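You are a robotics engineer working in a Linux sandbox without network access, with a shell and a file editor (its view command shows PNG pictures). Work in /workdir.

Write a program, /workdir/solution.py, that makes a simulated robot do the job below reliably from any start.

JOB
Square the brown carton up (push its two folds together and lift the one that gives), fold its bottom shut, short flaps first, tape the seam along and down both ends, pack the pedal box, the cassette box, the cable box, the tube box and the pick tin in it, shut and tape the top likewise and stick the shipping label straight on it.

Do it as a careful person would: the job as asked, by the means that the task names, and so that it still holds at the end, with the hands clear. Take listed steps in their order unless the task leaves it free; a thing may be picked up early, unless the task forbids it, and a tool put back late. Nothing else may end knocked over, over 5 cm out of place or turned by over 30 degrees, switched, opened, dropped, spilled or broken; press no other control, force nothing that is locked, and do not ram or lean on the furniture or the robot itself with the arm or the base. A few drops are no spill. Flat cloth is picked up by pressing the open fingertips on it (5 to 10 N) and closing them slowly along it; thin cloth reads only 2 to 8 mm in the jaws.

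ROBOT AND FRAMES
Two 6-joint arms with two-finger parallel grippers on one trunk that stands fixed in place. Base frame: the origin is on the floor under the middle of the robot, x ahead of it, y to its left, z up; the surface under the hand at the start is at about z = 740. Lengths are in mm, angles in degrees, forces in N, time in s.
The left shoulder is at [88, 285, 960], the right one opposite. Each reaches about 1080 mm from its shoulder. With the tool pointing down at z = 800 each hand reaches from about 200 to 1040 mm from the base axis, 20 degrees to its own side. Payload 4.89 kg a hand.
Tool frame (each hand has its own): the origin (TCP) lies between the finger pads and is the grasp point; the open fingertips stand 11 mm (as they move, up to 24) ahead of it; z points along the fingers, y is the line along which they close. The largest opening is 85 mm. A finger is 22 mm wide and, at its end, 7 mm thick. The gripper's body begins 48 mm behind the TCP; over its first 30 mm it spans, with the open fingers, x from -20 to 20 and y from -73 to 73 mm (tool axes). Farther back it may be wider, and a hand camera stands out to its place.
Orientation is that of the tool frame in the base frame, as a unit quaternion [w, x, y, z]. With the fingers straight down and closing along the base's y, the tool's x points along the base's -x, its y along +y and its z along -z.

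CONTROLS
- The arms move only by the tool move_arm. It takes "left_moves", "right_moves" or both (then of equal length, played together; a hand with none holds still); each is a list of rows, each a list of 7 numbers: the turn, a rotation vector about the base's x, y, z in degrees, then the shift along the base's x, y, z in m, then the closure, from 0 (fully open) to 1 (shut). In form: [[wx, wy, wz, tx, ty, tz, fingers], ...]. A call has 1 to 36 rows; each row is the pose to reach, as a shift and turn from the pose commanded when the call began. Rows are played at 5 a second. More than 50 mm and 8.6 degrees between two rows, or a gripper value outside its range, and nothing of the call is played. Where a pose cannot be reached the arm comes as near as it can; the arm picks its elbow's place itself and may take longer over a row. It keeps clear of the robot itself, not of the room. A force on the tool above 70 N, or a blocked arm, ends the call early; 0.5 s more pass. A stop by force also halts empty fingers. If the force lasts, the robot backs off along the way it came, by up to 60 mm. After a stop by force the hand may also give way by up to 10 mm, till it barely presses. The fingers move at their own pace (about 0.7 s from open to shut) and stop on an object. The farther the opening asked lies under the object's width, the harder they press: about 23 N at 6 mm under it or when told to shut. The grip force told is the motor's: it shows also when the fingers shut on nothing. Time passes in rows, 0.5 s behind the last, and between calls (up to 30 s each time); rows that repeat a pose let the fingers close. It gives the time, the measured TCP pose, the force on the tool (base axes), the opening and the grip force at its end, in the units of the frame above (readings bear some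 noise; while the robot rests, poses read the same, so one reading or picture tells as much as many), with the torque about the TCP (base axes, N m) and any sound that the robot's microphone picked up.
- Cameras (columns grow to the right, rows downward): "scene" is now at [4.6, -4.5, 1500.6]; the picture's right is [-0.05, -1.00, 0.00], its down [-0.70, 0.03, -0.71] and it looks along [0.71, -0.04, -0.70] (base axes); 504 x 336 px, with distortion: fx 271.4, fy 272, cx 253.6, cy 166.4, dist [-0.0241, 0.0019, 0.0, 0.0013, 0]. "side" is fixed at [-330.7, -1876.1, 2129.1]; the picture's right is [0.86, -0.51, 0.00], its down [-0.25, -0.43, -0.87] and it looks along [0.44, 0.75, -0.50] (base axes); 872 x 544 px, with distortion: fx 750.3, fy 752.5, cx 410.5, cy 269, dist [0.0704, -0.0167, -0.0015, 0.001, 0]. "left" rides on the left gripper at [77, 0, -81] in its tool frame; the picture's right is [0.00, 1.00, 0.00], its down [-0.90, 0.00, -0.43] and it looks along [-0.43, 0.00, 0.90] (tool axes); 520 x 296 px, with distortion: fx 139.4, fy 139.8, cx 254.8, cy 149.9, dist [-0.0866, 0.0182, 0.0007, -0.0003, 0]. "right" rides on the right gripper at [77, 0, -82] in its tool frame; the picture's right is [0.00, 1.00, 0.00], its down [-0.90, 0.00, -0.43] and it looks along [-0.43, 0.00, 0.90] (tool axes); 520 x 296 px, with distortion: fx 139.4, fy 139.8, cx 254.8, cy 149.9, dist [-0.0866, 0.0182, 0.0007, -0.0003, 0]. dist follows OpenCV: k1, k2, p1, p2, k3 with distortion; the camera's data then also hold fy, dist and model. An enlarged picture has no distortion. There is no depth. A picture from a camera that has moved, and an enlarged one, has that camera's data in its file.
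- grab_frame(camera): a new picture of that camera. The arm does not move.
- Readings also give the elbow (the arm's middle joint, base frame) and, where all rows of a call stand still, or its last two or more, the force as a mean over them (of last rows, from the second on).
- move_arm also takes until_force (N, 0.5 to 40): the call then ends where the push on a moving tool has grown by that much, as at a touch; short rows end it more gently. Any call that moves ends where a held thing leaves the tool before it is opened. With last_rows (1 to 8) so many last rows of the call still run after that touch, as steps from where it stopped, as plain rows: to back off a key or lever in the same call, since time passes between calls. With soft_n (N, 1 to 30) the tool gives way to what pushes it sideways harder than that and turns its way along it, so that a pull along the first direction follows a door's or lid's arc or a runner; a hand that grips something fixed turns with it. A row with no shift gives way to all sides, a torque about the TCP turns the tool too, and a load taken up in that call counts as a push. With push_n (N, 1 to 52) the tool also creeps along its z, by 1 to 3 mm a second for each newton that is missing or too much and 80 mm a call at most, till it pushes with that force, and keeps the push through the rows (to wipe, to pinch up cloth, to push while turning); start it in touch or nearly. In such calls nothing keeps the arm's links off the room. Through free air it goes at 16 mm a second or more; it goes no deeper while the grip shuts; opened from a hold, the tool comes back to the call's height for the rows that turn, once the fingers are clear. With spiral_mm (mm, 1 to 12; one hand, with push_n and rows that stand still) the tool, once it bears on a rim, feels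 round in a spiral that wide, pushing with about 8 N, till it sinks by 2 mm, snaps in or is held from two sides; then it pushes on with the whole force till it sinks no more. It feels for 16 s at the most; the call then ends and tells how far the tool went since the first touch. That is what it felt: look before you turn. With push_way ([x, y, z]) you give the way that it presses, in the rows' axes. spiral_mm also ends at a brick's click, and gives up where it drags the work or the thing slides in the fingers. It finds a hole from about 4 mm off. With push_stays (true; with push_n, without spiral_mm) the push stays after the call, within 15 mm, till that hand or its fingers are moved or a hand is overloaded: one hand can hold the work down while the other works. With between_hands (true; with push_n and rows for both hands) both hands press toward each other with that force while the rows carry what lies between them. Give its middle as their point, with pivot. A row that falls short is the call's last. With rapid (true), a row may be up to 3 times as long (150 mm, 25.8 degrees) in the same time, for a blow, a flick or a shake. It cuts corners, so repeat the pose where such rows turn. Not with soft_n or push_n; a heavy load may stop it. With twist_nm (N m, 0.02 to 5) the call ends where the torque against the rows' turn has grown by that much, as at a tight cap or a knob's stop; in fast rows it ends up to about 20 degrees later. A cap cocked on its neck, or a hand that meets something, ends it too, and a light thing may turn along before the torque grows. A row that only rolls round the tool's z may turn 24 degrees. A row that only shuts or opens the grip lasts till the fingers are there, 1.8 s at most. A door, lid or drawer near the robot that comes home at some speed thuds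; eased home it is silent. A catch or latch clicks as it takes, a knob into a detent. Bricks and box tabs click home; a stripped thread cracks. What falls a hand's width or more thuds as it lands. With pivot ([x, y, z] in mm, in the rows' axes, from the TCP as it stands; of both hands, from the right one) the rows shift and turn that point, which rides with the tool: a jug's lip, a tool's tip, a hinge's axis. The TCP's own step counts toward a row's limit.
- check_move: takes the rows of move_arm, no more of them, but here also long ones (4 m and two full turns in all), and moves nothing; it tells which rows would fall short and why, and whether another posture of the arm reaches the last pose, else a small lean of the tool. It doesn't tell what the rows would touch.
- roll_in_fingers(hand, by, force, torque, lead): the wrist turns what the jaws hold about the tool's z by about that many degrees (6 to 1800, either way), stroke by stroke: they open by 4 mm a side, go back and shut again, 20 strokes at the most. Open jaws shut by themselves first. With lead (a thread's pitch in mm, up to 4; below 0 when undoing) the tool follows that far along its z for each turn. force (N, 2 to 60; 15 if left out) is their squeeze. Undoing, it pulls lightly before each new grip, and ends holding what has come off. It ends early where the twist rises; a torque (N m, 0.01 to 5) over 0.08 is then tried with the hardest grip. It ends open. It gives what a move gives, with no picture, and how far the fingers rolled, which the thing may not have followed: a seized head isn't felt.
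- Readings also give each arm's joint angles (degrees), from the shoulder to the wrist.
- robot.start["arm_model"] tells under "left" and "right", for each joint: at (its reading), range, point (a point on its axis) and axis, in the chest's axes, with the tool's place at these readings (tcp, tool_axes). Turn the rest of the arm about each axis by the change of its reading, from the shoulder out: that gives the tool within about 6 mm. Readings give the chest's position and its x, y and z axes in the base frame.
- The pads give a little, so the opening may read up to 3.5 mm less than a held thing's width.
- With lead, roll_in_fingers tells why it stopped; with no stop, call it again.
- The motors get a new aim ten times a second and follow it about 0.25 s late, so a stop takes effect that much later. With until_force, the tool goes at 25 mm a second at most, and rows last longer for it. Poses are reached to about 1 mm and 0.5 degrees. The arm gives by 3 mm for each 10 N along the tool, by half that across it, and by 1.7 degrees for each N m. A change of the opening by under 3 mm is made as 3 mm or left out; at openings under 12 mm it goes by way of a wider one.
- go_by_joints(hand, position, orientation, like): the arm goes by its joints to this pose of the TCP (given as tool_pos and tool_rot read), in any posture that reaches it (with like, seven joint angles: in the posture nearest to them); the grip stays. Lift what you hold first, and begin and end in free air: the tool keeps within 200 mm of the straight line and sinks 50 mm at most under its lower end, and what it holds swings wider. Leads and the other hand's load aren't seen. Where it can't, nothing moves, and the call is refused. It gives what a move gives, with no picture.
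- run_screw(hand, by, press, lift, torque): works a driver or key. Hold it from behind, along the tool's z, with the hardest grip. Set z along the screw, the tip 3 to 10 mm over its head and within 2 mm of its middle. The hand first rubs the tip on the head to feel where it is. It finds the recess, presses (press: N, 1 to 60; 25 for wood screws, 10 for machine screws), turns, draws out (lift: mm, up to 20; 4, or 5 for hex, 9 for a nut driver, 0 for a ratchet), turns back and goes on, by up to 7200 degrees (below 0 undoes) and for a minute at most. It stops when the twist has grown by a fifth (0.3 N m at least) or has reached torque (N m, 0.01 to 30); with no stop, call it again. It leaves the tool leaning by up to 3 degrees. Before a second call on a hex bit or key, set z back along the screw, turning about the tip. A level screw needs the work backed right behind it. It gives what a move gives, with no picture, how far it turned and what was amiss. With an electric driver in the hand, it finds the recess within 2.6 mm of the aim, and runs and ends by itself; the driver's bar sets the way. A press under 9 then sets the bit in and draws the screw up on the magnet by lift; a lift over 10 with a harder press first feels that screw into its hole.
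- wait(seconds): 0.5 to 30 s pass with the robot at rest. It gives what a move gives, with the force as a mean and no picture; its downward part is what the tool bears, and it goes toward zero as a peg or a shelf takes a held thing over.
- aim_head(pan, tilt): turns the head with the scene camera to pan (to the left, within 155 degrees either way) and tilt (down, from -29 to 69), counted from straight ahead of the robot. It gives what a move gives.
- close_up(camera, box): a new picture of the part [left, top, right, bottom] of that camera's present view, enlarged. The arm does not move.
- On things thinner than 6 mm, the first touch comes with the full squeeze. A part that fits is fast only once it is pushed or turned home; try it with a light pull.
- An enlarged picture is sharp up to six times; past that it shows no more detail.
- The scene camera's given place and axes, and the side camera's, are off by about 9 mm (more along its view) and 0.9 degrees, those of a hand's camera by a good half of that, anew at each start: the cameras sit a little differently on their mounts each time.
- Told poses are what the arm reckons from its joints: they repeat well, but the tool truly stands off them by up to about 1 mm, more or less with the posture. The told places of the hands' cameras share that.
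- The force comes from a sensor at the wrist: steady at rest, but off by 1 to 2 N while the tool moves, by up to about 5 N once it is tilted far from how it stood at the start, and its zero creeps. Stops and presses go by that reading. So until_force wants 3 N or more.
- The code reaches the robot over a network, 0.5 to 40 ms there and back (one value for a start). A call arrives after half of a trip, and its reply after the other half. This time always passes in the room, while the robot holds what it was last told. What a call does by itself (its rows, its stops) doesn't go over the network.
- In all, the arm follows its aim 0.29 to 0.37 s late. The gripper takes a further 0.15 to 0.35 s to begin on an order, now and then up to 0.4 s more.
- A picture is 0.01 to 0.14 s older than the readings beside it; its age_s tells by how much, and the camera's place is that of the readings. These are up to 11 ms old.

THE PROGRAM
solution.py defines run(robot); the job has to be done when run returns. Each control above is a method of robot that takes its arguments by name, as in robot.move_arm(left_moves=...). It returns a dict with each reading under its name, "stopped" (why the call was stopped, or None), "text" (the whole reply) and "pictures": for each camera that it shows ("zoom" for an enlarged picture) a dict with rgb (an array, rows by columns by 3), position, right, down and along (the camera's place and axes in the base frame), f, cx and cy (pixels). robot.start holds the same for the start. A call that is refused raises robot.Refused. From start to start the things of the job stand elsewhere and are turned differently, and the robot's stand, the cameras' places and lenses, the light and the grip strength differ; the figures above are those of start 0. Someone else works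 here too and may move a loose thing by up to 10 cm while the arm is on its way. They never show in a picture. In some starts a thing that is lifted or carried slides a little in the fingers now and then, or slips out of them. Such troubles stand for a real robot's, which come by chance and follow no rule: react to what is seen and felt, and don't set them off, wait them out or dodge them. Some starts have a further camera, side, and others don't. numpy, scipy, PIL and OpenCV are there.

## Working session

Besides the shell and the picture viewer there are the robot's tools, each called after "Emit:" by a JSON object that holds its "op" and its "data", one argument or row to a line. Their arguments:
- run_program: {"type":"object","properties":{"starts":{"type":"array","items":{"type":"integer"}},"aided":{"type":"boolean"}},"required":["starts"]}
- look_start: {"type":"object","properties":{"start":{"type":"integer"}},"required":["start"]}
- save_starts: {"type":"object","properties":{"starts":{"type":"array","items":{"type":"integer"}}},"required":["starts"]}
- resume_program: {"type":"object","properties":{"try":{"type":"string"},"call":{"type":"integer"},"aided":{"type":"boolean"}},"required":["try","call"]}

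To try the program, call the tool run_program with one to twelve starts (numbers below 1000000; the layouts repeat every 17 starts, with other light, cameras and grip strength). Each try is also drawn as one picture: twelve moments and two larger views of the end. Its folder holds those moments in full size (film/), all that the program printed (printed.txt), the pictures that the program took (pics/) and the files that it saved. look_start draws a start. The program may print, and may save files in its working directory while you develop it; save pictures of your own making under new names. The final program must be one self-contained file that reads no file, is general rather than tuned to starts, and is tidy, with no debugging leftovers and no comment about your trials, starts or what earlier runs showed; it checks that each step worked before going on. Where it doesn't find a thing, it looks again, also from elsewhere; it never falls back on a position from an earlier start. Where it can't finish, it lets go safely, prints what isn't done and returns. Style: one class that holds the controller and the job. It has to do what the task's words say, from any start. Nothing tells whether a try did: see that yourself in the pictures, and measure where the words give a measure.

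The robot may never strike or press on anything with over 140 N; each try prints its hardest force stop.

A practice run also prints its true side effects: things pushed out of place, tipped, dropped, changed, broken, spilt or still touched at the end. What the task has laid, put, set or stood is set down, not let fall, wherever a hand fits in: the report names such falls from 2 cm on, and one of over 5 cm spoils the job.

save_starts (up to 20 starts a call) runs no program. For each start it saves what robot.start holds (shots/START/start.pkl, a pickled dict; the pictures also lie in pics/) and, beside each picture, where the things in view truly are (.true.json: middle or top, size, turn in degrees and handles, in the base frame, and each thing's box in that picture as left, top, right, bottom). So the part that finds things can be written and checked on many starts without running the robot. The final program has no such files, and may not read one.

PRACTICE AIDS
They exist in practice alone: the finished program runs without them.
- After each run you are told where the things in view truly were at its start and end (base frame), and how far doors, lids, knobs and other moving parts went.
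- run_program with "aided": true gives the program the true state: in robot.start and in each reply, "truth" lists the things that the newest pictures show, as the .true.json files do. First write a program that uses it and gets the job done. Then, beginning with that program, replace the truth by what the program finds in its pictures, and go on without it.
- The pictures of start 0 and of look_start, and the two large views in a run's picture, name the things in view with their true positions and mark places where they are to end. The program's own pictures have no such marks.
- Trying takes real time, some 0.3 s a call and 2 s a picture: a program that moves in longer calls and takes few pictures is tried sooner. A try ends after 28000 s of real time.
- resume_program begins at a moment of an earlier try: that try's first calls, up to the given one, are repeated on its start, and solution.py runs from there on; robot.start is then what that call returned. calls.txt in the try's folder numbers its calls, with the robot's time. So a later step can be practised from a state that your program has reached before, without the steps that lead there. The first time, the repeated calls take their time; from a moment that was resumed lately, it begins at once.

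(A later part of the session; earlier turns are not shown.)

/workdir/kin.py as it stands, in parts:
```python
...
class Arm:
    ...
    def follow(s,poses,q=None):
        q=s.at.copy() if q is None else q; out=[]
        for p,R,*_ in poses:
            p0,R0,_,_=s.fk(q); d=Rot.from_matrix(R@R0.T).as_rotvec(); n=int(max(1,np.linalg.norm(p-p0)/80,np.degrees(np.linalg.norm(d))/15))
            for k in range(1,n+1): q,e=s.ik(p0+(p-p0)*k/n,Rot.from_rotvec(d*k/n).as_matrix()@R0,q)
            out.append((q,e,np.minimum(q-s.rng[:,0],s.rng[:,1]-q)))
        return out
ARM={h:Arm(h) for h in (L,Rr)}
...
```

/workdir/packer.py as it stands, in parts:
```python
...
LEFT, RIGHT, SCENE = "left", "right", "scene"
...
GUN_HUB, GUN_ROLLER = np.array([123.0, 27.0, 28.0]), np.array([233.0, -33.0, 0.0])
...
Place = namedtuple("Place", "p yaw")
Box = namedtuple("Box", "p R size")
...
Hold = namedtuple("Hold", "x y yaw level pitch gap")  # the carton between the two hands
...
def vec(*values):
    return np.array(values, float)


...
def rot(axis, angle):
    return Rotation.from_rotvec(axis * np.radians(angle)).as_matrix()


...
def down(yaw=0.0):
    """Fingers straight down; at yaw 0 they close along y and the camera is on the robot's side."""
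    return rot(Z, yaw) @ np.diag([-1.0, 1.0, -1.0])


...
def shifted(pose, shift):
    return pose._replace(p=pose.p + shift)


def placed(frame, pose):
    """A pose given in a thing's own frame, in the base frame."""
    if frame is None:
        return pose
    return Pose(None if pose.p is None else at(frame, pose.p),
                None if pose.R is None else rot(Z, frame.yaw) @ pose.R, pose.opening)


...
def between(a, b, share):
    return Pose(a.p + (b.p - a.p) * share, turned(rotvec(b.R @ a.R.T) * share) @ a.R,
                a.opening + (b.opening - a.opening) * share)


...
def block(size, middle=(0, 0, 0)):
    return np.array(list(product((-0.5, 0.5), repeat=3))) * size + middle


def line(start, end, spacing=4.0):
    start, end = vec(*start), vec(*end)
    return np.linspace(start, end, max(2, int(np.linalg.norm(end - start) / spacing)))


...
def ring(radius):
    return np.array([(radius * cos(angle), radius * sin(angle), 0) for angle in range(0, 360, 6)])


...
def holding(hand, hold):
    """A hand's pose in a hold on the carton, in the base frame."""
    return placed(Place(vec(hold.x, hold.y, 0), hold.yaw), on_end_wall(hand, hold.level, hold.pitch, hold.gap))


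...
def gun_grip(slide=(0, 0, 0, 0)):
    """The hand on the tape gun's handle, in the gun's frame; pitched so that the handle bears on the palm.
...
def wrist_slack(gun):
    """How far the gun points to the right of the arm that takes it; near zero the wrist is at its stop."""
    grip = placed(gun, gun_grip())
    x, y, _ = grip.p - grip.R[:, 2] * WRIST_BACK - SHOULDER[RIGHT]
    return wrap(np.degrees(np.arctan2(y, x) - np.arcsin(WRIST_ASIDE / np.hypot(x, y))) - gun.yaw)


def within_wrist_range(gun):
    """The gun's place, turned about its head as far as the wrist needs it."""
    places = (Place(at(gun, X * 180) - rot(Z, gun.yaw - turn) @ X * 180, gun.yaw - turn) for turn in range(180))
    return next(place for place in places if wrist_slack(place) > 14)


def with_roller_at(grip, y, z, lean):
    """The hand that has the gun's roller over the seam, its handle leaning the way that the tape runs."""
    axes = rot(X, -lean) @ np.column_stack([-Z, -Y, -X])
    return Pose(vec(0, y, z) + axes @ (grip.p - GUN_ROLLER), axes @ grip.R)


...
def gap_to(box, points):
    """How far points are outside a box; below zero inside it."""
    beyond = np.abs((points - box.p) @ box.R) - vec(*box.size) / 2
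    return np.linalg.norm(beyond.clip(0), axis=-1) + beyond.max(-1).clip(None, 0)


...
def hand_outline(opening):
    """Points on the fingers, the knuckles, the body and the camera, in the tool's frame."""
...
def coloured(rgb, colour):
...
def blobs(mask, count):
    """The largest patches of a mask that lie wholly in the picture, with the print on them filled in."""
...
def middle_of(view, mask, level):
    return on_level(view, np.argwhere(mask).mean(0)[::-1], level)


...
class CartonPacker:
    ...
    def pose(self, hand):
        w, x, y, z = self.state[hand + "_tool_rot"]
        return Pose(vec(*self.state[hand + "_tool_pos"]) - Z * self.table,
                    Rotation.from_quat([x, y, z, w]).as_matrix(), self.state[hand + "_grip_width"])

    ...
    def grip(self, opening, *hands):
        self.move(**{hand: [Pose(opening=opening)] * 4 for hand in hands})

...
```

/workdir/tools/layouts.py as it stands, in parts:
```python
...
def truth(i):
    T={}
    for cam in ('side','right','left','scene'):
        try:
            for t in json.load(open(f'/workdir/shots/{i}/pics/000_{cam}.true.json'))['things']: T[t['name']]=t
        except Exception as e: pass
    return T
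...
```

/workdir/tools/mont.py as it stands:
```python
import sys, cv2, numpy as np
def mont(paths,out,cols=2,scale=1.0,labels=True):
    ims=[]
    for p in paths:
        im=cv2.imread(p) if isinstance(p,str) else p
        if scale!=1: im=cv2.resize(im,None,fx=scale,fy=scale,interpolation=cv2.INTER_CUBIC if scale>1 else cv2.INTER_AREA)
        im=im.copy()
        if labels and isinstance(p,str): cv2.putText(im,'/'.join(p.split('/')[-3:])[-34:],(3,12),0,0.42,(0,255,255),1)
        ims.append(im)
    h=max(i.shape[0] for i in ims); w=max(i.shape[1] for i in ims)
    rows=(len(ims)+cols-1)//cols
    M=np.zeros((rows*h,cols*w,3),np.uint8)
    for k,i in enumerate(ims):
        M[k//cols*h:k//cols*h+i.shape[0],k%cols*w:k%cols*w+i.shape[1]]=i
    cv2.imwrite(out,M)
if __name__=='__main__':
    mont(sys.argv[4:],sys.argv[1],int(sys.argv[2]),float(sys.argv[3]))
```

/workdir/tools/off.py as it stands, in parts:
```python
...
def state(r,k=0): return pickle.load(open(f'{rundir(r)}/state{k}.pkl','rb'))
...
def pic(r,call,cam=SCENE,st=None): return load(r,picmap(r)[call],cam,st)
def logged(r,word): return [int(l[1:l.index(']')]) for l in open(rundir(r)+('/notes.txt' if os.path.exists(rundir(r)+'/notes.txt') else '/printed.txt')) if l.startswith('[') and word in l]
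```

View /workdir/tmp/m.png

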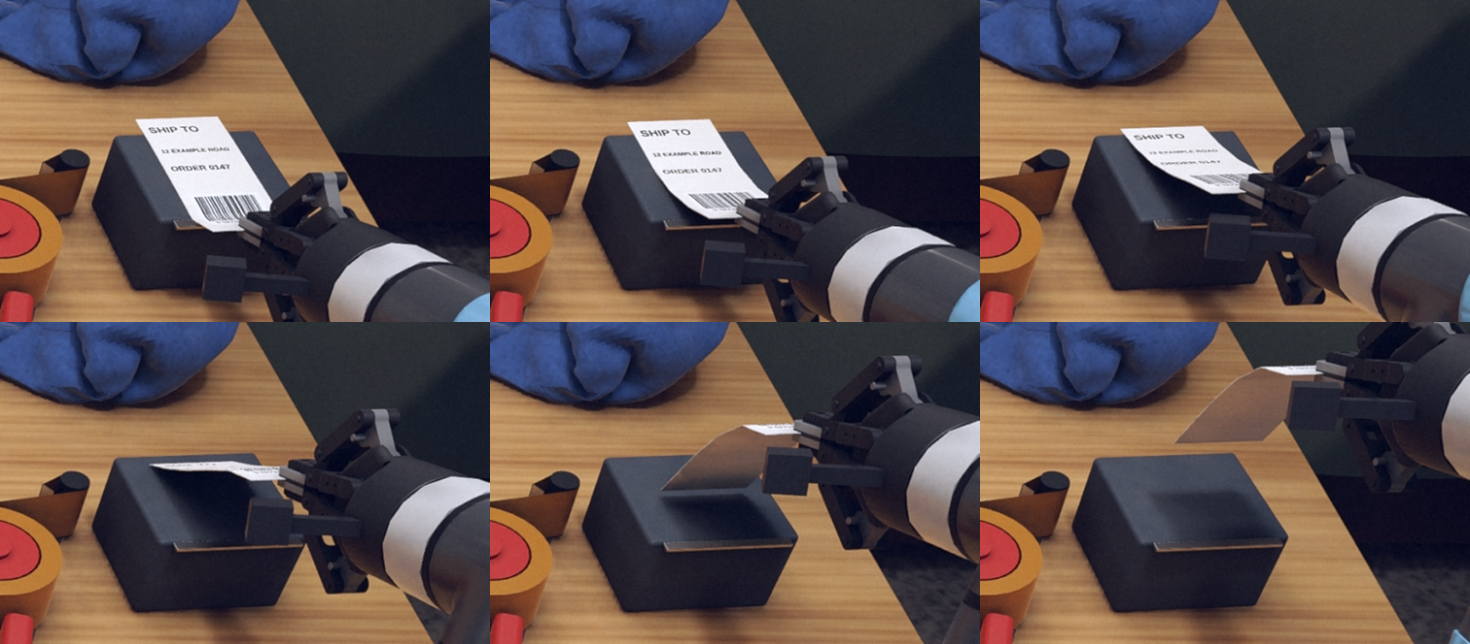

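```bash
cd /workdir; cat tools/dry.py; cat kin.py | head -90; cat tools/layouts.py | head -30
```

```text
import sys,io,contextlib,traceback; sys.path[:0]=['/workdir','/workdir/tools']
import kin, packer
from packer import *
from layouts import truth
np.set_printoptions(precision=0,suppress=True,linewidth=200)
packer.spot_box=lambda v,n,*a: Found(n,1); packer.tape_cover=lambda *a:1; packer.hub_offset=lambda *a: np.zeros(4); packer.spot_block=lambda *a: Found(Place(vec(0,0,0),140),1); packer.coloured=lambda *a: np.ones((30,30),bool)
import warnings; warnings.simplefilter('ignore')
class Fk(kin.Fake):
    stage=''; Refused=KeyError
    def __init__(s): s.bad={}; super().__init__()
    def reply(s):
        r=super().reply(); r['text']='heard: snap'; return r
    def flag(s,k,v):
        k=(s.stage,k); s.bad[k]=min(s.bad.get(k,999),round(v))
    def trace(s,h,rows):
        p0,R0=s.pose[h]; q=s.q[h].copy(); out=[]; last=(p0,R0); A=kin.ARM[h]
        for r in rows:
            p=p0+vec(*r[3:6])*1000; R=turned(r[:3])@R0; q,e,m=A.follow([(p,R)],q)[0]; q[2]=max(q[2],3); out.append((q.copy(),e,m))
        return out,(p,R)
    def check_move(s,right_moves):
        o,_=s.trace(RIGHT,right_moves); return dict(text='fall short' if any(e>1 or m.min()<0 for q,e,m in o) else 'ok')
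    def move_arm(s,**a):
        tr={}; fn=[f.name for f in traceback.extract_stack() if f.filename.endswith('packer.py') and f.name not in('move','send','go','call','<lambda>','grip','approach')]; s.stage='/'.join(fn[-2:])
        for h in SIDE:
            rows=a.get(h+'_moves')
            if not rows: continue
            tr[h],s.pose[h]=s.trace(h,rows); n=len(rows); s.q[h]=tr[h][-1][0]; s.g[h]=max(rows[-1][6],0)
            for q,e,m in tr[h]:
                if e>1: s.flag(h[0]+' reach',-e)
                if m.min()<2.5: s.flag(f'{h[0]} j{m.argmin()+1}',m.min())
                if abs(q[4])<12 or abs(q[4])>168: s.flag(h[0]+' sing',min(abs(q[4]),180-abs(q[4])))
                low=kin.ARM[h].fk(q)[2][3:,2].min()
                if low<822: s.flag(h[0]+' low',low)
        for i in range(0,n,2):
            C=[kin.caps(h,tr[h][i][0] if h in tr else s.q[h]) for h in SIDE]
            big=min(kin.gap(C[0][:3],C[1])[0],kin.gap(C[0],C[1][:3])[0])
            if big<50: s.flag('armgap',big)
            g=kin.gap(*C)[0]
            if g<5: s.flag('gap',g)
        s.t+=n/5+.5; return s.reply()
    def aim_head(s,**a): return s.reply()
class Dry(CartonPacker):
    def __init__(s,i,work=None):
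        super().__init__(Fk()); T=s.T=truth(i); s.work=work; s.i=i
        for it in ITEMS: t=T.get(it.name) or T['pedal box']; s.places[it.name]=Place(vec(*t['centre'])-Z*740,t['yaw'])
        t=T['brown carton inside']; s.places[FLAT]=Place(vec(*t['top'][:2],0)+rot(Z,t['yaw']+90)@vec(45,-75,0),wrap(t['yaw']+90))
        t=T.get('red tape gun',dict(handles=[[705,-400,769]],yaw=0)); s.places[GUN]=Place(vec(*t['handles'][0])-Z*740,t['yaw'])
        t=T.get('shipping label',dict(centre=[800,-500,815],yaw=-90)); s.places[LABEL]=Place(vec(*t['centre'])-Z*740,wrap(t['yaw']+90,180))
    def find(s,n): s.places[n]=s.places[n]._replace(yaw=wrap(s.places[n].yaw)); return s.places[n]
    def glance(s,n,*a): return None if n==LABEL and s.aim[RIGHT].opening==0 else s.places[n]
    def hold_seam(s,u): pass
    def attempt(s,step,*a,**k): return step(*a)
    def bear(s,*a): return 0
    def experiment(s,*a): pass
    def survey(s): s.park(LEFT,RIGHT)
    def is_square(s,f): return True
    def squeeze(s): return 9 if s.hold.gap<114 else 0
    def look(s,*a): return View(np.zeros((30,30,3),np.float32),vec(0,0,700),np.eye(3),100,vec(0,0))
    def pose(s,h):
        p=super().pose(h); return p._replace(opening=p.opening+8 if h==LEFT else 20)
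    def map_table(s):
        gun,label=s.places[GUN],s.places[LABEL]; discs=[(at(gun,(x,0,0)),14) for x in range(-55,80,15)]+[(at(gun,GUN_HUB),55),(at(gun,GUN_ROLLER),20),(label.p,85)]
        v=View(np.zeros((1000,1000,3)),vec(730,0,10000),np.diag([1.,-1,-1]),10000,vec(500,500)); t=s.T.get('white order tray') or dict(centre=np.mean([s.places[i.name].p for i in ITEMS],0),yaw=s.places['pedal box'].yaw,size=[240,300,12])
        tall=silhouette(v,[at(s.places[it.name],block(it.size)) for it in ITEMS]); tray=silhouette(v,[at(Place(vec(*t['centre'][:2],0),t['yaw']),block(t['size']))])
        return room_around(v,tall|tray,discs),room_around(v,tall,discs),[548,536,602,550,430,428,492,476,592,592,546,578,586,606,546,602,586][s.i]
    def plan_spots(s):
        g,W,cr=super().plan_spots(); w=W.p[:2]; room,tall,_=s.map_table(); rim=outline(126,184,10); f=s.places[FLAT]; route=sliding_route(f,g,cr); ends=np.array([Y,-Y])
        walls=np.vstack([at(Place(vec(*w,0),y),ends*114) for y in (0,25,50)])
        if s.work is not None or not VERB: print(s.i,w,end=' ')
        else: print(s.i,'flat',f.p[:2],round(f.yaw),'->',g.p[:2],g.yaw,'route',len(route),round(min(room(at(p,rim)).min() for p in route)),'folds',room(at(g,ends*184)),tall(at(g,ends*184)),'work',w,room(vec(*w,0)),round(tall(walls).min()),end=' ')
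        return g,(W if s.work is None else Place(vec(*s.work,0),50)),cr
    def take_gun(s):
        g=super().take_gun(); s.branch=round(s.places[GUN].yaw-s.gun_home.yaw); return g
VERB=0
def dry(i,work=None):
    o=io.StringIO()
    with contextlib.redirect_stdout(o):
        d=Dry(i,work)
        try:
            for name,step in d.steps(): step()
        except Exception: print(traceback.format_exc()[-400:])
        print('br',getattr(d,'branch',0),'t',round(d.robot.t),'\n    ','; '.join(f'{k[0]} {k[1]} {v}' for k,v in d.robot.bad.items()))
    return o.getvalue()
if __name__=='__main__':
    from multiprocessing import Pool
    for o in Pool(2).starmap(dry,eval(sys.argv[1])): print(o,end='')
from lib import *
M=pickle.load(open('/workdir/shots/0/start.pkl','rb'))['arm_model']; J=[0,1,3,4,5,6]
class Arm:
    def __init__(s,h):
        m=M[h]; s.at=V(*m['at'])[J]; s.rng=np.array(m['range'])[J]; s.pt=np.array(m['point'])[J]+Z*960; s.ax=np.array([unit(m['axis'][j]) for j in J])
        s.tcp=V(*m['tcp'])+Z*960; s.R0=np.array(m['tool_axes']).T
    def fk(s,q):
        R=np.eye(3); t=np.zeros(3); P=[]; A=[]
        Rs=Rot.from_rotvec(s.ax*np.radians(q-s.at)[:,None]).as_matrix()
        for i in range(6):
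            P.append(R@s.pt[i]+t); A.append(R@s.ax[i]); t=t+R@(s.pt[i]-Rs[i]@s.pt[i]); R=R@Rs[i]
        return R@s.tcp+t,R@s.R0,np.array(P),np.array(A)
    def ik(s,p,R,q):
        q=V(*q)
        for it in range(40):
            p0,R0,P,A=s.fk(q); e=np.r_[(p-p0)/300,Rot.from_matrix(R@R0.T).as_rotvec()]
            if np.linalg.norm(e)<1e-3: break
            Jm=np.vstack([np.cross(A,p0-P).T/300,A.T]); d=np.linalg.solve(Jm.T@Jm+1e-4*np.eye(6),Jm.T@e)
            q=q+np.degrees(d*min(1,0.3/np.abs(d).max()))
        return q,np.linalg.norm(e)*300
    def follow(s,poses,q=None):
        q=s.at.copy() if q is None else q; out=[]
        for p,R,*_ in poses:
            p0,R0,_,_=s.fk(q); d=Rot.from_matrix(R@R0.T).as_rotvec(); n=int(max(1,np.linalg.norm(p-p0)/80,np.degrees(np.linalg.norm(d))/15))
            for k in range(1,n+1): q,e=s.ik(p0+(p-p0)*k/n,Rot.from_rotvec(d*k/n).as_matrix()@R0,q)
            out.append((q,e,np.minimum(q-s.rng[:,0],s.rng[:,1]-q)))
        return out
ARM={h:Arm(h) for h in (L,Rr)}
def show(h,poses,q=None,tag=''):
    for (q,e,m),po in zip(ARM[h].follow(poses,q),poses):
        P=ARM[h].fk(q)[2]
        print(tag,h[0],po[0].round(0),'q',q.round(0),f'err {e:.0f} margin {m.min():.0f}(j{m.argmin()+1})','w1',P[3].round(0),'w2',P[4].round(0),'w3',P[5].round(0))
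    return q
class Fake:
    """kinematics-only stand-in for the robot"""
    Refused=Exception; gapmin=15
    def __init__(s,poses=None):
        s.q={h:ARM[h].at.copy() for h in ARM}; s.pose={h:ARM[h].fk(s.q[h])[:2] for h in ARM}; s.t=0; s.n=0; s.g={L:0,Rr:0}
        for h,ps in (poses or {}).items(): s.q[h]=ARM[h].follow(ps)[-1][0]; s.pose[h]=ps[-1][:2]
        s.start=s.reply()
    def reply(s):
        r=dict(t=round(s.t,1),stopped=None,text='',pictures={'zoom':None})
        for h in ARM: r.update({h+'_tool_pos':list(s.pose[h][0]),h+'_tool_rot':R2q(s.pose[h][1]),h+'_wrist_force':[0,0,0],h+'_wrist_torque':[0,0,0],h+'_grip_width':85*(1-s.g[h]),h+'_grip_force':0,h+'_joint angles':list(np.insert(s.q[h],2,0))})
        return r
    def move_arm(s,**a):
        s.n+=1; o=f'call {s.n}'; trace={L:[],Rr:[]}
        for h in ARM:
            rows=a.get(h+'_moves')
            if not rows: continue
            p0,R0=s.pose[h]; lo=np.full(6,999.); err=0; low=999
            for r in rows:
                p=p0+V(*r[3:6])*1000; R=Rot.from_rotvec(np.radians(r[:3])).as_matrix()@R0
                s.q[h],e=ARM[h].ik(p,R,s.q[h]); err=max(err,e); s.q[h][2]=max(s.q[h][2],3)
                lo=np.minimum(lo,np.minimum(s.q[h]-ARM[h].rng[:,0],ARM[h].rng[:,1]-s.q[h])); low=min(low,ARM[h].fk(s.q[h])[2][3:,2].min())
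                lo[4]=min(lo[4],abs(s.q[h][4])); trace[h].append(s.q[h].copy())
            s.pose[h]=p,R; s.g[h]=rows[-1][6]; n=len(rows)
            if lo.min()<20 or err>1 or low<830: o+=f' | {h[0]} j{lo.argmin()+1} margin {lo.min():.0f} err {err:.0f} low {low:.0f} at {p.round()}'
        s.t+=n/5+.5
        if trace[L] or trace[Rr]:
            m=min(gap(caps(L,trace[L][i] if trace[L] else s.q[L]),caps(Rr,trace[Rr][i] if trace[Rr] else s.q[Rr]))+(i,) for i in range(n))
            big=min(gap(caps(L,trace[L][i] if trace[L] else s.q[L])[:3],caps(Rr,trace[Rr][i] if trace[Rr] else s.q[Rr]))[0] for i in range(n))
            if m[0]<s.gapmin or big<45: o+=f' | gap {m[0]:.0f} parts {m[1:]} arm {big:.0f}'
        if '|' in o: print('   FAKE',o)
        return s.reply()
    def wait(s,**a): return s.reply()
    def close_up(s,**a): return s.reply()
def fake(poses=None):
    import collections
    b=B(Fake(poses)); b.T=collections.defaultdict(lambda:dict(now=90,stamp=-99,top=[0,0,0])); b.zoom_at=lambda *a,**k:None; b.carton=lambda *a:None; b.st=lambda t='',*a:print(t); return b
def caps(h,q):
    p,R,P,A=ARM[h].fk(q); e1=P[2]+A[2]*np.dot(P[1]-P[2],A[2]); z=R[:,2]; w3=p-z*242; w=unit(w3-P[4]); v=unit(P[4]-P[3])
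    return [(P[1],e1,55),(e1,P[2],58),(P[2],P[3],42),(P[3]-v*15,P[4],42),(P[4]-w*15,w3,42),(w3-z*15,p-z*100,42),(p-z*60+R[:,1]*48,p-z*60-R[:,1]*48,22),(p-z*40,p+z*12,14),(p+R@V(80,0,-100),p+R@V(40,0,-120),18)]
def segd(a,b,c,d):
    t=np.linspace(0,1,9)[:,None]; P=a+(b-a)*t; u=d-c; s=np.clip((P-c)@u/(u@u+1e-9),0,1)
    return np.linalg.norm(P-(c+s[:,None]*u),axis=1).min()
def gap(A,Bc): return min((segd(a,b,c,d)-r-s,i,j) for i,(a,b,r) in enumerate(A) for j,(c,d,s) in enumerate(Bc))
import json
def truth(i):
    T={}
    for cam in ('side','right','left','scene'):
        try:
            for t in json.load(open(f'/workdir/shots/{i}/pics/000_{cam}.true.json'))['things']: T[t['name']]=t
        except Exception as e: pass
    return T
if __name__=='__main__':
  for i in range(17):
    T=truth(i)
    def f(n,k='centre'):
        t=T.get(n)
        if not t: return None
        p=t[k][0] if k=='handles' else t[k]
        return [int(p[0]),int(p[1]),int(t['yaw'])]
    print(i,'feeder',f('label feeder'),'label',f('shipping label'),'gun',f('red tape gun','handles'),'tray',f('white order tray'),'carton',f('brown carton inside','top'))
```

```bash
cd /workdir && cat > tmp/gunpath.py <<'EOF'
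import sys; sys.path[:0]=['/workdir','/workdir/tools']
import kin
from packer import *
from layouts import truth
np.set_printoptions(precision=0,suppress=True,linewidth=200)
G=np.vstack([np.vstack([GUN_HUB*(1,1,0)+ring(53),GUN_ROLLER+ring(12),line((222,-8,0),(175,49,0))])+Z*z for z in(-28,28)]+[block((135,20,32),(8,0,0))])
def gun_pts(pose,grip): return pose.p+(G-grip.p)@grip.R@pose.R.T
for i in range(17):
    T=truth(i)
    if 'red tape gun' not in T or 'shipping label' not in T: continue
    t=T['red tape gun']; gun=Place(vec(*t['handles'][0])-Z*740,t['yaw']); t=T['shipping label']; lab=Place(vec(*t['centre'])-Z*740,t['yaw']+90)
    if wrist_slack(gun)<10: gun=within_wrist_range(gun)
    out=[]
    for top in (179,105.5):
        c=Place(vec(715,10 if gun.p[1]>-260 else -20,0),50); grip=gun_grip()
        a=shifted(placed(gun,grip),Z*60)._replace(opening=20); b=placed(c,with_roller_at(grip,-190,top-10,-5))._replace(opening=20)
        P=[between(a,b,s) for s in np.linspace(0,1,25)]
        pts=[gun_pts(p,grip) for p in P]
        cb=Box(c.p+Z*top/2,rot(Z,50),(156,228,top)); fb=Box(lab.p-Z*37,rot(Z,lab.yaw),(165,120,76))
        q=kin.ARM[RIGHT].follow([(vec(600,-420,1040),down(90))]+[(p.p+Z*740,p.R) for p in P])[1:]
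        out.append(f"low {np.array([p[:,2].min() for p in pts])[::4]} carton {min(gap_to(cb,p).min() for p in pts):.0f} feeder {min(gap_to(fb,p).min() for p in pts):.0f} err {max(e for _,e,_ in q):.0f} marg {min(m.min() for *_,m in q):.0f}")
    print(i,gun.p[:2],round(gun.yaw),*out,sep=' | ')
print(np.array([ (p.R@grip.R.T)[2,2] for p in P])[::2]*100)
EOF
python3 tmp/gunpath.py
```

```text
0 | [ 663. -264.] | -9 | low [ 61.  58.  54.  56.  72. 105. 157.] carton 56 feeder 62 err 0 marg 5 | low [61. 46. 29. 19. 23. 43. 84.] carton 56 feeder 60 err 0 marg 5
1 | [ 663. -281.] | -11 | low [ 61.  58.  53.  56.  71. 105. 157.] carton 61 feeder 24 err 0 marg 5 | low [61. 46. 29. 19. 22. 43. 84.] carton 64 feeder 8 err 0 marg 5
2 | [ 691. -228.] | -11 | low [ 61.  58.  53.  56.  71. 105. 157.] carton 44 feeder 37 err 0 marg 9 | low [61. 46. 29. 19. 22. 43. 84.] carton 64 feeder 29 err 0 marg 9
3 | [ 650. -285.] | -11 | low [ 61.  58.  53.  56.  71. 105. 157.] carton 64 feeder 69 err 0 marg 5 | low [61. 46. 29. 19. 22. 43. 84.] carton 64 feeder 64 err 0 marg 5
4 | [ 568. -355.] | -19 | low [ 61.  57.  52.  55.  71. 105. 157.] carton 64 feeder 72 err 0 marg 5 | low [61. 44. 28. 18. 22. 44. 84.] carton 64 feeder 72 err 0 marg 5
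5 | [ 554. -329.] | -14 | low [ 61.  57.  53.  55.  71. 105. 157.] carton 64 feeder 62 err 0 marg 3 | low [61. 45. 28. 19. 22. 44. 84.] carton 64 feeder 57 err 0 marg 3
6 | [ 593. -280.] | -11 | low [ 61.  58.  53.  56.  71. 105. 157.] carton 64 feeder 91 err 0 marg 6 | low [61. 46. 29. 19. 22. 43. 84.] carton 64 feeder 90 err 0 marg 6
7 | [ 578. -299.] | -12 | low [ 61.  58.  53.  56.  71. 105. 157.] carton 64 feeder 30 err 0 marg 5 | low [61. 45. 29. 19. 22. 43. 84.] carton 64 feeder 16 err 0 marg 5
8 | [ 695. -342.] | -17 | low [ 61.  57.  52.  55.  71. 105. 157.] carton 64 feeder 80 err 0 marg 5 | low [61. 45. 28. 18. 22. 44. 84.] carton 64 feeder 75 err 0 marg 5
9 | [ 691. -192.] | -6 | low [ 61.  59.  54.  56.  72. 105. 157.] carton 30 feeder 6 err 0 marg 7 | low [61. 46. 30. 20. 23. 43. 84.] carton 31 feeder -16 err 0 marg 7
10 | [ 661. -235.] | -7 | low [ 61.  59.  54.  56.  72. 105. 157.] carton 53 feeder 47 err 0 marg 5 | low [61. 46. 30. 20. 23. 43. 84.] carton 53 feeder 43 err 0 marg 5
11 | [ 706. -334.] | -16 | low [ 61.  57.  53.  55.  71. 105. 157.] carton 64 feeder 41 err 0 marg 5 | low [61. 45. 28. 19. 22. 44. 84.] carton 64 feeder 35 err 0 marg 5
12 | [ 677. -257.] | -9 | low [ 61.  58.  54.  56.  72. 105. 157.] carton 60 feeder 84 err 0 marg 5 | low [61. 46. 29. 19. 23. 43. 84.] carton 64 feeder 80 err 0 marg 5
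14 | [ 629. -237.] | -6 | low [ 61.  59.  54.  56.  72. 105. 157.] carton 47 feeder 54 err 0 marg 5 | low [61. 46. 30. 20. 23. 43. 84.] carton 47 feeder 49 err 0 marg 5
15 | [ 695. -263.] | -10 | low [ 61.  58.  54.  56.  71. 105. 157.] carton 44 feeder 53 err 0 marg 5 | low [61. 46. 29. 19. 22. 43. 84.] carton 64 feeder 48 err 0 marg 5
16 | [ 709. -305.] | -13 | low [ 61.  57.  53.  56.  71. 105. 157.] carton 55 feeder 17 err 0 marg 5 | low [61. 45. 29. 19. 22. 43. 84.] carton 64 feeder 5 err 0 marg 5
[100.  99.  95.  90.  82.  73.  63.  52.  40.  29.  18.   8.  -0.]
```

```bash
cd /workdir; cat > tmp/gunpath2.py <<'EOF'
import sys; sys.path[:0]=['/workdir','/workdir/tools']
import kin
from packer import *
from layouts import truth
np.set_printoptions(precision=0,suppress=True,linewidth=200)
for i in range(17):
    T=truth(i)
    if 'red tape gun' not in T: continue
    t=T['red tape gun']; g0=Place(vec(*t['handles'][0])-Z*740,t['yaw']); out=[]
    for slack in (10,14,18):
        gun=g0._replace(yaw=g0.yaw+wrist_slack(g0)-slack); gun=gun._replace(yaw=gun.yaw+wrist_slack(gun)-slack)
        top=179; c=Place(vec(715,-15,0),50); grip=gun_grip(); z=placed(gun,grip)._replace(opening=20)
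        a=shifted(z,Z*180); b=placed(c,with_roller_at(grip,-165,top+60,-5))._replace(opening=20)
        P=[z]+[between(a,b,s) for s in np.linspace(0,1,25)]
        q=kin.ARM[RIGHT].follow([(vec(600,-420,1040),down(90))]+[(p.p+Z*740,p.R) for p in P])[1:]
        m=[m[5] for *_,m in q]; out.append(f"{m[0]:.0f} min {min(m):.0f}@{np.argmin(m)}")
    print(i,round(wrist_slack(g0)),*out,sep=' | ')
EOF
python3 tmp/gunpath2.py
```

```text
0 | 8 | 2 min 2@0 | 4 min 4@0 | 7 min 7@1
1 | -4 | 1 min 1@0 | 4 min 4@1 | 6 min 6@1
2 | 20 | 2 min 2@0 | 5 min 5@0 | 7 min 7@0
3 | -28 | -0 min -0@1 | 2 min 2@1 | 5 min 5@1
4 | -19 | -1 min -1@0 | 2 min 2@0 | 4 min 4@0
5 | 12 | 2 min 2@0 | 4 min 4@0 | 7 min 7@0
6 | -17 | -0 min -0@1 | 2 min 2@1 | 5 min 5@1
7 | -4 | 1 min 1@1 | 3 min 3@0 | 6 min 6@0
8 | 0 | 1 min 1@1 | 4 min 4@1 | 6 min 6@1
9 | 18 | 2 min 2@0 | 5 min 5@0 | 7 min 7@0
10 | 2 | 1 min 1@0 | 4 min 4@0 | 6 min 6@0
11 | -16 | 0 min 0@1 | 3 min 3@1 | 6 min 6@1
12 | -10 | 1 min 1@0 | 3 min 3@0 | 6 min 6@1
14 | 1 | 1 min 1@0 | 4 min 4@0 | 6 min 6@0
15 | 9 | 2 min 2@1 | 4 min 4@0 | 7 min 7@1
16 | 8 | 2 min 2@1 | 4 min 4@1 | 7 min 7@1
```

```bash
cd /workdir && python3 - <<'EOF'
import glob,re,numpy as np
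for f in sorted(glob.glob('runs/0[67]*/notes.txt')):
    last={}
    for l in open(f):
        m=re.match(r'\[(\d+)\] t=(\d+) glance ([a-z ]+) \((-?\d+),(-?\d+),(-?[\d.]+)\) ([\d.]+)',l)
        if not m: continue
        n,t,name,x,y,yaw,fit=m.groups(); p=np.array([x,y],float)
        if float(fit)<0.75: continue
        if name in last and np.linalg.norm(p-last[name][0])>22 and name not in('flat carton',) and (name!='tape gun' or int(t)-last[name][1]<8): print(f[5:16],name,last[name],p,t,yaw)
        if name=='flat carton' and name in last and np.linalg.norm(p-last[name][0])>15 and int(t)-last[name][1]<7: print(f[5:16],name,last[name],p,t,yaw)
        last[name]=(p,int(t),yaw)
EOF
grep -h "Trying again\|SLIP" runs/06[0-6]*/printed.txt | sort | uniq -c
```

```text
066_start40 label (array([ 660., -510.]), 19, '27.0') [ 696. -522.] 19 27.0
066_start43 label (array([ 812., -366.]), 20, '23.5') [ 836. -376.] 20 23.0
066_start48 carton (array([713.,  24.]), 332, '54.1') [777.  30.] 419 95.6
069_start40 carton (array([704., -15.]), 376, '47.8') [700. -56.] 400 49.8
069_start40 carton (array([700., -56.]), 407, '49.9') [704. -16.] 423 49.9
072_start43 label (array([ 813., -366.]), 23, '23.8') [ 836. -376.] 23 23.0
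072_start43 pedal box (array([656., 433.]), 23, '-88.8') [682. 445.] 361 -89.2
072_start43 cassette box (array([745., 429.]), 23, '83.5') [773. 442.] 401 85.4
072_start43 cable box (array([834., 415.]), 23, '-84.2') [866. 428.] 441 -88.5
072_start43 tube box (array([689., 539.]), 23, '-3.2') [718. 557.] 484 -4.3
072_start43 pick tin (array([824., 524.]), 23, '5.9') [855. 541.] 526 2.4
072_start47 label (array([ 881., -539.]), 21, '0.2') [ 854. -547.] 21 0.0
072_start49 pedal box (array([931., 401.]), 21, '-85.1') [910. 394.] 376 -82.4
      1 Trying again: the left arm does not reach.
      3 Trying again: the pedal box is nowhere to be seen.
      1 Trying again: the pedal box slipped out of the fingers.
      1 Trying again: the tape does not cover the seam and both ends.
      1 Trying again: the tape does not tear off.
      3 Trying again: the tape gun has slid in the fingers.
      1 [163] t=251 SLIP (tape gun) ([498.9 141.4 280.2]) since 55.4
      1 [163] t=253 SLIP {'right': 'tape gun'} ([515.8 147.2 296.3]) since 47.2
      1 [180] t=287 SLIP (tape gun) ([489.9 160.9 274.8]) since 52.2
      1 [238] t=391 SLIP (pedal box) ([719.5  11.9 275.7]) since 6.5
      1 [245] t=402 SLIP (tape gun) ([ 653.5 -150.4  347.4]) since 58.2
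      1 [290] t=483 SLIP {'right': 'tape gun'} ([ 601.7 -341.2  100.4]) since 2.1
      1 [346] t=613 SLIP {'right': 'tape gun'} ([529.1 163.  208.5]) since 52.4
      1 [41] t=252 SLIP {'right': 'tape gun'} ([515.9 146.9 297.7]) since 47.5
```

```bash
cd /workdir && grep -l "since 58.2" runs/06*/printed.txt; grep -B6 -A6 "since 58.2" runs/06*/printed.txt | cut -c1-200; for f in runs/072*/notes.txt runs/066*/notes.txt runs/061*/notes.txt; do echo $f $(grep "glance tape gun" $f | awk '{print $6}' | tr '\n' ' '); done | cut -c1-330
```

```text
runs/066_start48/printed.txt
runs/066_start48/printed.txt-[180] STOP stopped in row 2 (left hand): the held thing left the tool; the commanded pose is now the measured one
runs/066_start48/printed.txt-[180] t=287 SLIP (tape gun) ([489.9 160.9 274.8]) since 52.2
runs/066_start48/printed.txt-Trying again: the tape does not cover the seam and both ends.
runs/066_start48/printed.txt-[202] STOP stopped in row 12 (left hand): the held thing left the tool; the commanded pose is now the measured one
runs/066_start48/printed.txt-Trying again: the tape does not tear off.
runs/066_start48/printed.txt-[245] STOP stopped in row 10 (left hand): the held thing left the tool; the commanded pose is now the measured one
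runs/066_start48/printed.txt:[245] t=402 SLIP (tape gun) ([ 653.5 -150.4  347.4]) since 58.2
runs/066_start48/printed.txt-[247] STOP stopped in row 23 (right hand): the force on the tool passed its limit at 70 N (the readings are from after the stop); the commanded pose is now the m
runs/066_start48/printed.txt-[253] SHORT ['right hand out of reach, approached as far as the arm can: row 13 (row 13: joint 3 at its end (1 is at the shoulder); short by 32.0 mm and 8.0 degrees)']
runs/066_start48/printed.txt-Trying again: the left arm does not reach.
runs/066_start48/printed.txt-[254] SHORT ['right hand out of reach, approached as far as the arm can: row 1 (row 1: joint 3 at its end (1 is at the shoulder); short by 32.0 mm and 0.0 degrees)']
runs/066_start48/printed.txt-[259] SHORT ['right hand out of reach, approached as far as the arm can: row 13 (row 13: joint 3 at its end (1 is at the shoulder); short by 32.0 mm and 8.0 degrees)']
runs/066_start48/printed.txt-[259] t=437 FAILED 3                                              ~~~~~~~~~^
runs/072_start43/notes.txt (668,-189,-6.0) (693,-193,-5.6) (693,-193,-5.6) (693,-193,-5.8) (693,-193,-5.3) (693,-193,-6.1) (698,-226,-0.4) (698,-227,0.1) (699,-210,-5.7) (699,-210,-5.4) (699,-211,-5.8) (699,-212,-5.3) (698,-226,-0.2)
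runs/072_start45/notes.txt (697,-385,2.4) (700,-390,2.4) (700,-390,2.6) (700,-390,2.7) (700,-390,2.8) (707,-330,-16.5) (706,-330,-16.5) (707,-330,-16.7) (706,-331,-16.5) (700,-388,2.8) (700,-388,2.7) (700,-388,3.0) (706,-331,-15.8) (706,-331,-15.8) (708,-330,-16.3) (708,-330,-15.8) (701,-386,2.9)
runs/072_start46/notes.txt (677,-304,6.7) (678,-302,6.7) (678,-302,6.7) (677,-302,6.7) (677,-302,6.9) (677,-254,-8.4) (677,-254,-8.1) (676,-254,-8.7) (676,-254,-8.4) (678,-301,7.2) (678,-301,7.2) (678,-301,7.3) (678,-251,-9.2) (677,-251,-8.4) (670,-286,3.0) (670,-286,3.0) (671,-251,-8.5) (671,-251,-8.0) (672,-251,-8.5) (671,-251
runs/072_start47/notes.txt (740,-404,1.1) (718,-412,0.1) (717,-411,0.1) (717,-412,0.1) (717,-412,0.3) (726,-356,-18.4) (726,-356,-17.8) (728,-357,-18.7) (727,-357,-18.7) (718,-411,0.4) (717,-411,0.1) (717,-411,0.4) (726,-356,-18.2) (724,-356,-17.7) (726,-357,-18.2) (725,-357,-18.0) (717,-411,0.6)
runs/072_start49/notes.txt (700,-269,-6.7) (693,-275,-6.5) (693,-274,-6.3) (693,-274,-6.3) (693,-275,-6.1) (694,-264,-9.8) (694,-264,-9.2) (693,-263,-10.6) (693,-263,-10.6) (694,-263,-9.3) (694,-263,-10.3)
runs/072_start50/notes.txt (699,-305,-9.9) (709,-317,-9.6) (710,-318,-9.6) (710,-318,-9.6) (710,-318,-9.1) (713,-305,-13.9) (712,-305,-13.4) (715,-304,-14.1) (714,-304,-14.4) (714,-304,-13.5) (715,-304,-14.9)
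runs/066_start40/notes.txt (561,-327,5.9) (594,-335,6.5) (594,-335,6.7) (594,-335,6.7) (594,-335,7.1) (595,-282,-10.8) (595,-281,-9.8) (594,-282,-11.0) (594,-282,-10.5) (593,-335,7.0)
runs/066_start43/notes.txt (668,-189,-6.0) (692,-193,-5.9) (693,-193,-5.6) (693,-193,-5.8) (693,-193,-5.3) (654,-244,-3.4) (655,-244,-3.1) (656,-234,-6.2) (655,-234,-5.6) (620,-288,8.1) (620,-289,8.6) (620,-241,-4.3) (620,-241,-4.1) (585,-267,-0.3) (584,-268,0.1) (586,-244,-7.3) (586,-244,-7.3)
runs/066_start48/notes.txt (633,-277,2.1) (631,-260,2.4) (630,-260,1.9) (630,-260,1.9) (629,-261,2.3) (632,-234,-6.1) (631,-234,-5.9) (634,-233,-6.1) (633,-233,-5.8)
runs/061_start39/notes.txt
runs/061_start40/notes.txt
runs/061_start41/notes.txt
runs/061_start42/notes.txt
runs/061_start43/notes.txt
runs/061_start44/notes.txt
```

```bash
cd /workdir && grep -E "DONE|glance tape gun" runs/072_start43/notes.txt | cut -c1-70 | sed -n '8,22p'; python3 - <<'EOF'
import sys; sys.path.insert(0,'tools')
from off import *
r='072_start43'; st=state(r,3); last=Place(vec(693,-193,29),-6)
for n in logged(r,'glance carton'):
    if n<170: continue
    v=pic(r,n,st=st); m=blobs(coloured(v.rgb,'red'),3)
    print(n,[middle_of(v,p,57)[:2].round().tolist() for p in m if middle_of(v,p,57)[1]<-100][:2],end='; ')
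EOF
```

```text
[126] t=167 glance tape gun (693,-193,-5.3) 0.67
[179] t=269 glance tape gun (693,-193,-6.1) 0.88
[179] t=269 DONE 3 tape the bottom real 399 (wall 88.9)
[214] t=334 DONE 4 turn the carton upright real 488 (wall 88.9)
[361] t=568 DONE 5 pack the five things real 787 (wall 88.9)
[385] t=615 DONE 6 fold the top shut real 860 (wall 88.9)
[386] t=615 glance tape gun (698,-226,-0.4) 0.89
[388] t=620 glance tape gun (698,-227,0.1) 0.80
[395] t=634 glance tape gun (699,-210,-5.7) 0.88
[397] t=640 glance tape gun (699,-210,-5.4) 0.79
[450] t=740 glance tape gun (699,-211,-5.8) 0.88
[452] t=744 glance tape gun (699,-212,-5.3) 0.76
[459] t=759 glance tape gun (698,-226,-0.2) 0.89
[459] t=759 DONE 7 tape the top real 1107 (wall 88.9)
[495] t=825 DONE 8 stick the label on real 1191 (wall 88.9)
172 [[678.0, -185.0], [818.0, -180.0]]; 180 [[676.0, -186.0], [818.0, -180.0]]; 182 [[677.0, -186.0], [819.0, -180.0]]; 185 [[679.0, -184.0], [818.0, -180.0]]; 214 [[680.0, -217.0], [820.0, -200.0]]; 215 [[681.0, -217.0], [820.0, -200.0]]; 217 [[681.0, -215.0], [820.0, -200.0]]; 227 [[681.0, -217.0], [820.0, -201.0]]; 236 [[681.0, -217.0], [820.0, -201.0]]; 254 [[681.0, -217.0], [820.0, -201.0]]; 263 [[681.0, -217.0], [820.0, -201.0]]; 281 [[681.0, -217.0], [820.0, -201.0]]; 290 [[680.0, -217.0], [820.0, -201.0]]; 308 [[681.0, -217.0], [820.0, -201.0]]; 317 [[681.0, -217.0], [820.0, -201.0]]; 335 [[681.0, -217.0], [820.0, -201.0]]; 344 [[681.0, -217.0], [820.0, -201.0]]; 362 [[681.0, -217.0], [820.0, -201.0]]; 364 [[692.0, -213.0], [820.0, -202.0]]; 368 [[704.0, -203.0], [819.0, -201.0]]; 369 [[704.0, -203.0], [819.0, -201.0]]; 373 [[681.0, -216.0], [820.0, -201.0]]; 374 [[680.0, -216.0], [820.0, -201.0]]; 384 [[680.0, -217.0], [821.0, -200.0]]; 385 [[680.0, -217.0], [821.0, -200.0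]]; 443 [[681.0, -203.0], [823.0, -197.0]]; 460 [[681.0, -217.0], [821.0, -200.0]]; 470 [[688.0, -214.0], [816.0, -209.0]]; 494 [[681.0, -217.0], [821.0, -200.0]]; 
```

```bash
cd /workdir && cat > tmp/turn.py <<'EOF'
import sys; sys.path[:0]=['/workdir','/workdir/tools']
from packer import *
np.set_printoptions(precision=0,suppress=True,linewidth=200)
gun=Place(vec(693,-193,29),-5.8); Rg=rot(Z,gun.yaw)
def gap(pts):
    l=(pts-gun.p)@Rg; r=np.hypot(*(l[:,:2]-GUN_HUB[:2]).T)-53; z=np.abs(l[:,2])-29
    roll=np.hypot(r.clip(0),z.clip(0))+np.maximum(r,z).clip(None,0)
    h=gap_to(Box(vec(8,0,0),np.eye(3),(135,20,32)),l); g=np.minimum(roll,h); k=g.argmin(); return g[k],'roll' if roll[k]<h[k] else 'handle',k
H=Hold(715,10,50,126,-60,140); O=hand_outline(85)
for ch in [dict(gap=110),dict(level=157),dict(yaw=0,pitch=30),dict(level=78),dict(gap=140),dict(pitch=-60),dict(gap=110),dict(level=110),dict(pitch=30),dict(level=54.5),dict(gap=140),dict(pitch=-20),dict(gap=110),dict(level=60),dict(yaw=50),dict(level=54.5),dict(gap=140)]:
    N=H._replace(**ch); best=[]
    for h in np.linspace(H,N,13):
        h=Hold(*h); p=holding(RIGHT,h); g,w,k=gap(p.p+O@p.R.T); best.append((round(g),w,round(h.yaw),round(h.pitch),O[k].round().tolist()))
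    print(ch,min(best)); H=N
EOF
python3 tmp/turn.py
```

```text
{'gap': 110} (20, 'roll', 50, -60, [11.0, 68.0, -27.0])
{'level': 157} (21, 'roll', 50, -60, [11.0, 68.0, -27.0])
{'yaw': 0, 'pitch': 30} (51, 'roll', 50, -60, [11.0, 68.0, -27.0])
{'level': 78} (5, 'roll', 0, 30, [11.0, -68.0, -27.0])
{'gap': 140} (2, 'roll', 0, 30, [11.0, -54.0, -13.0])
{'pitch': -60} (-3, 'handle', 0, -60, [11.0, 68.0, -54.0])
{'gap': 110} (-3, 'handle', 0, -60, [11.0, 68.0, -54.0])
{'level': 110} (18, 'handle', 0, -60, [11.0, 67.0, -71.0])
{'pitch': 30} (37, 'roll', 0, 30, [11.0, -52.0, -4.0])
{'level': 54.5} (-8, 'roll', 0, 30, [11.0, -68.0, -40.0])
{'gap': 140} (-18, 'roll', 0, 30, [11.0, -68.0, -27.0])
{'pitch': -20} (-18, 'roll', 0, 30, [11.0, -68.0, -27.0])
{'gap': 110} (8, 'roll', 0, -20, [11.0, -50.0, 10.0])
{'level': 60} (26, 'roll', 0, -20, [11.0, -50.0, 6.0])
{'yaw': 50} (-1, 'roll', 50, -20, [11.0, 68.0, -27.0])
{'level': 54.5} (-2, 'roll', 50, -20, [11.0, 68.0, -31.0])
{'gap': 140} (-13, 'roll', 50, -20, [11.0, 54.0, -13.0])
```

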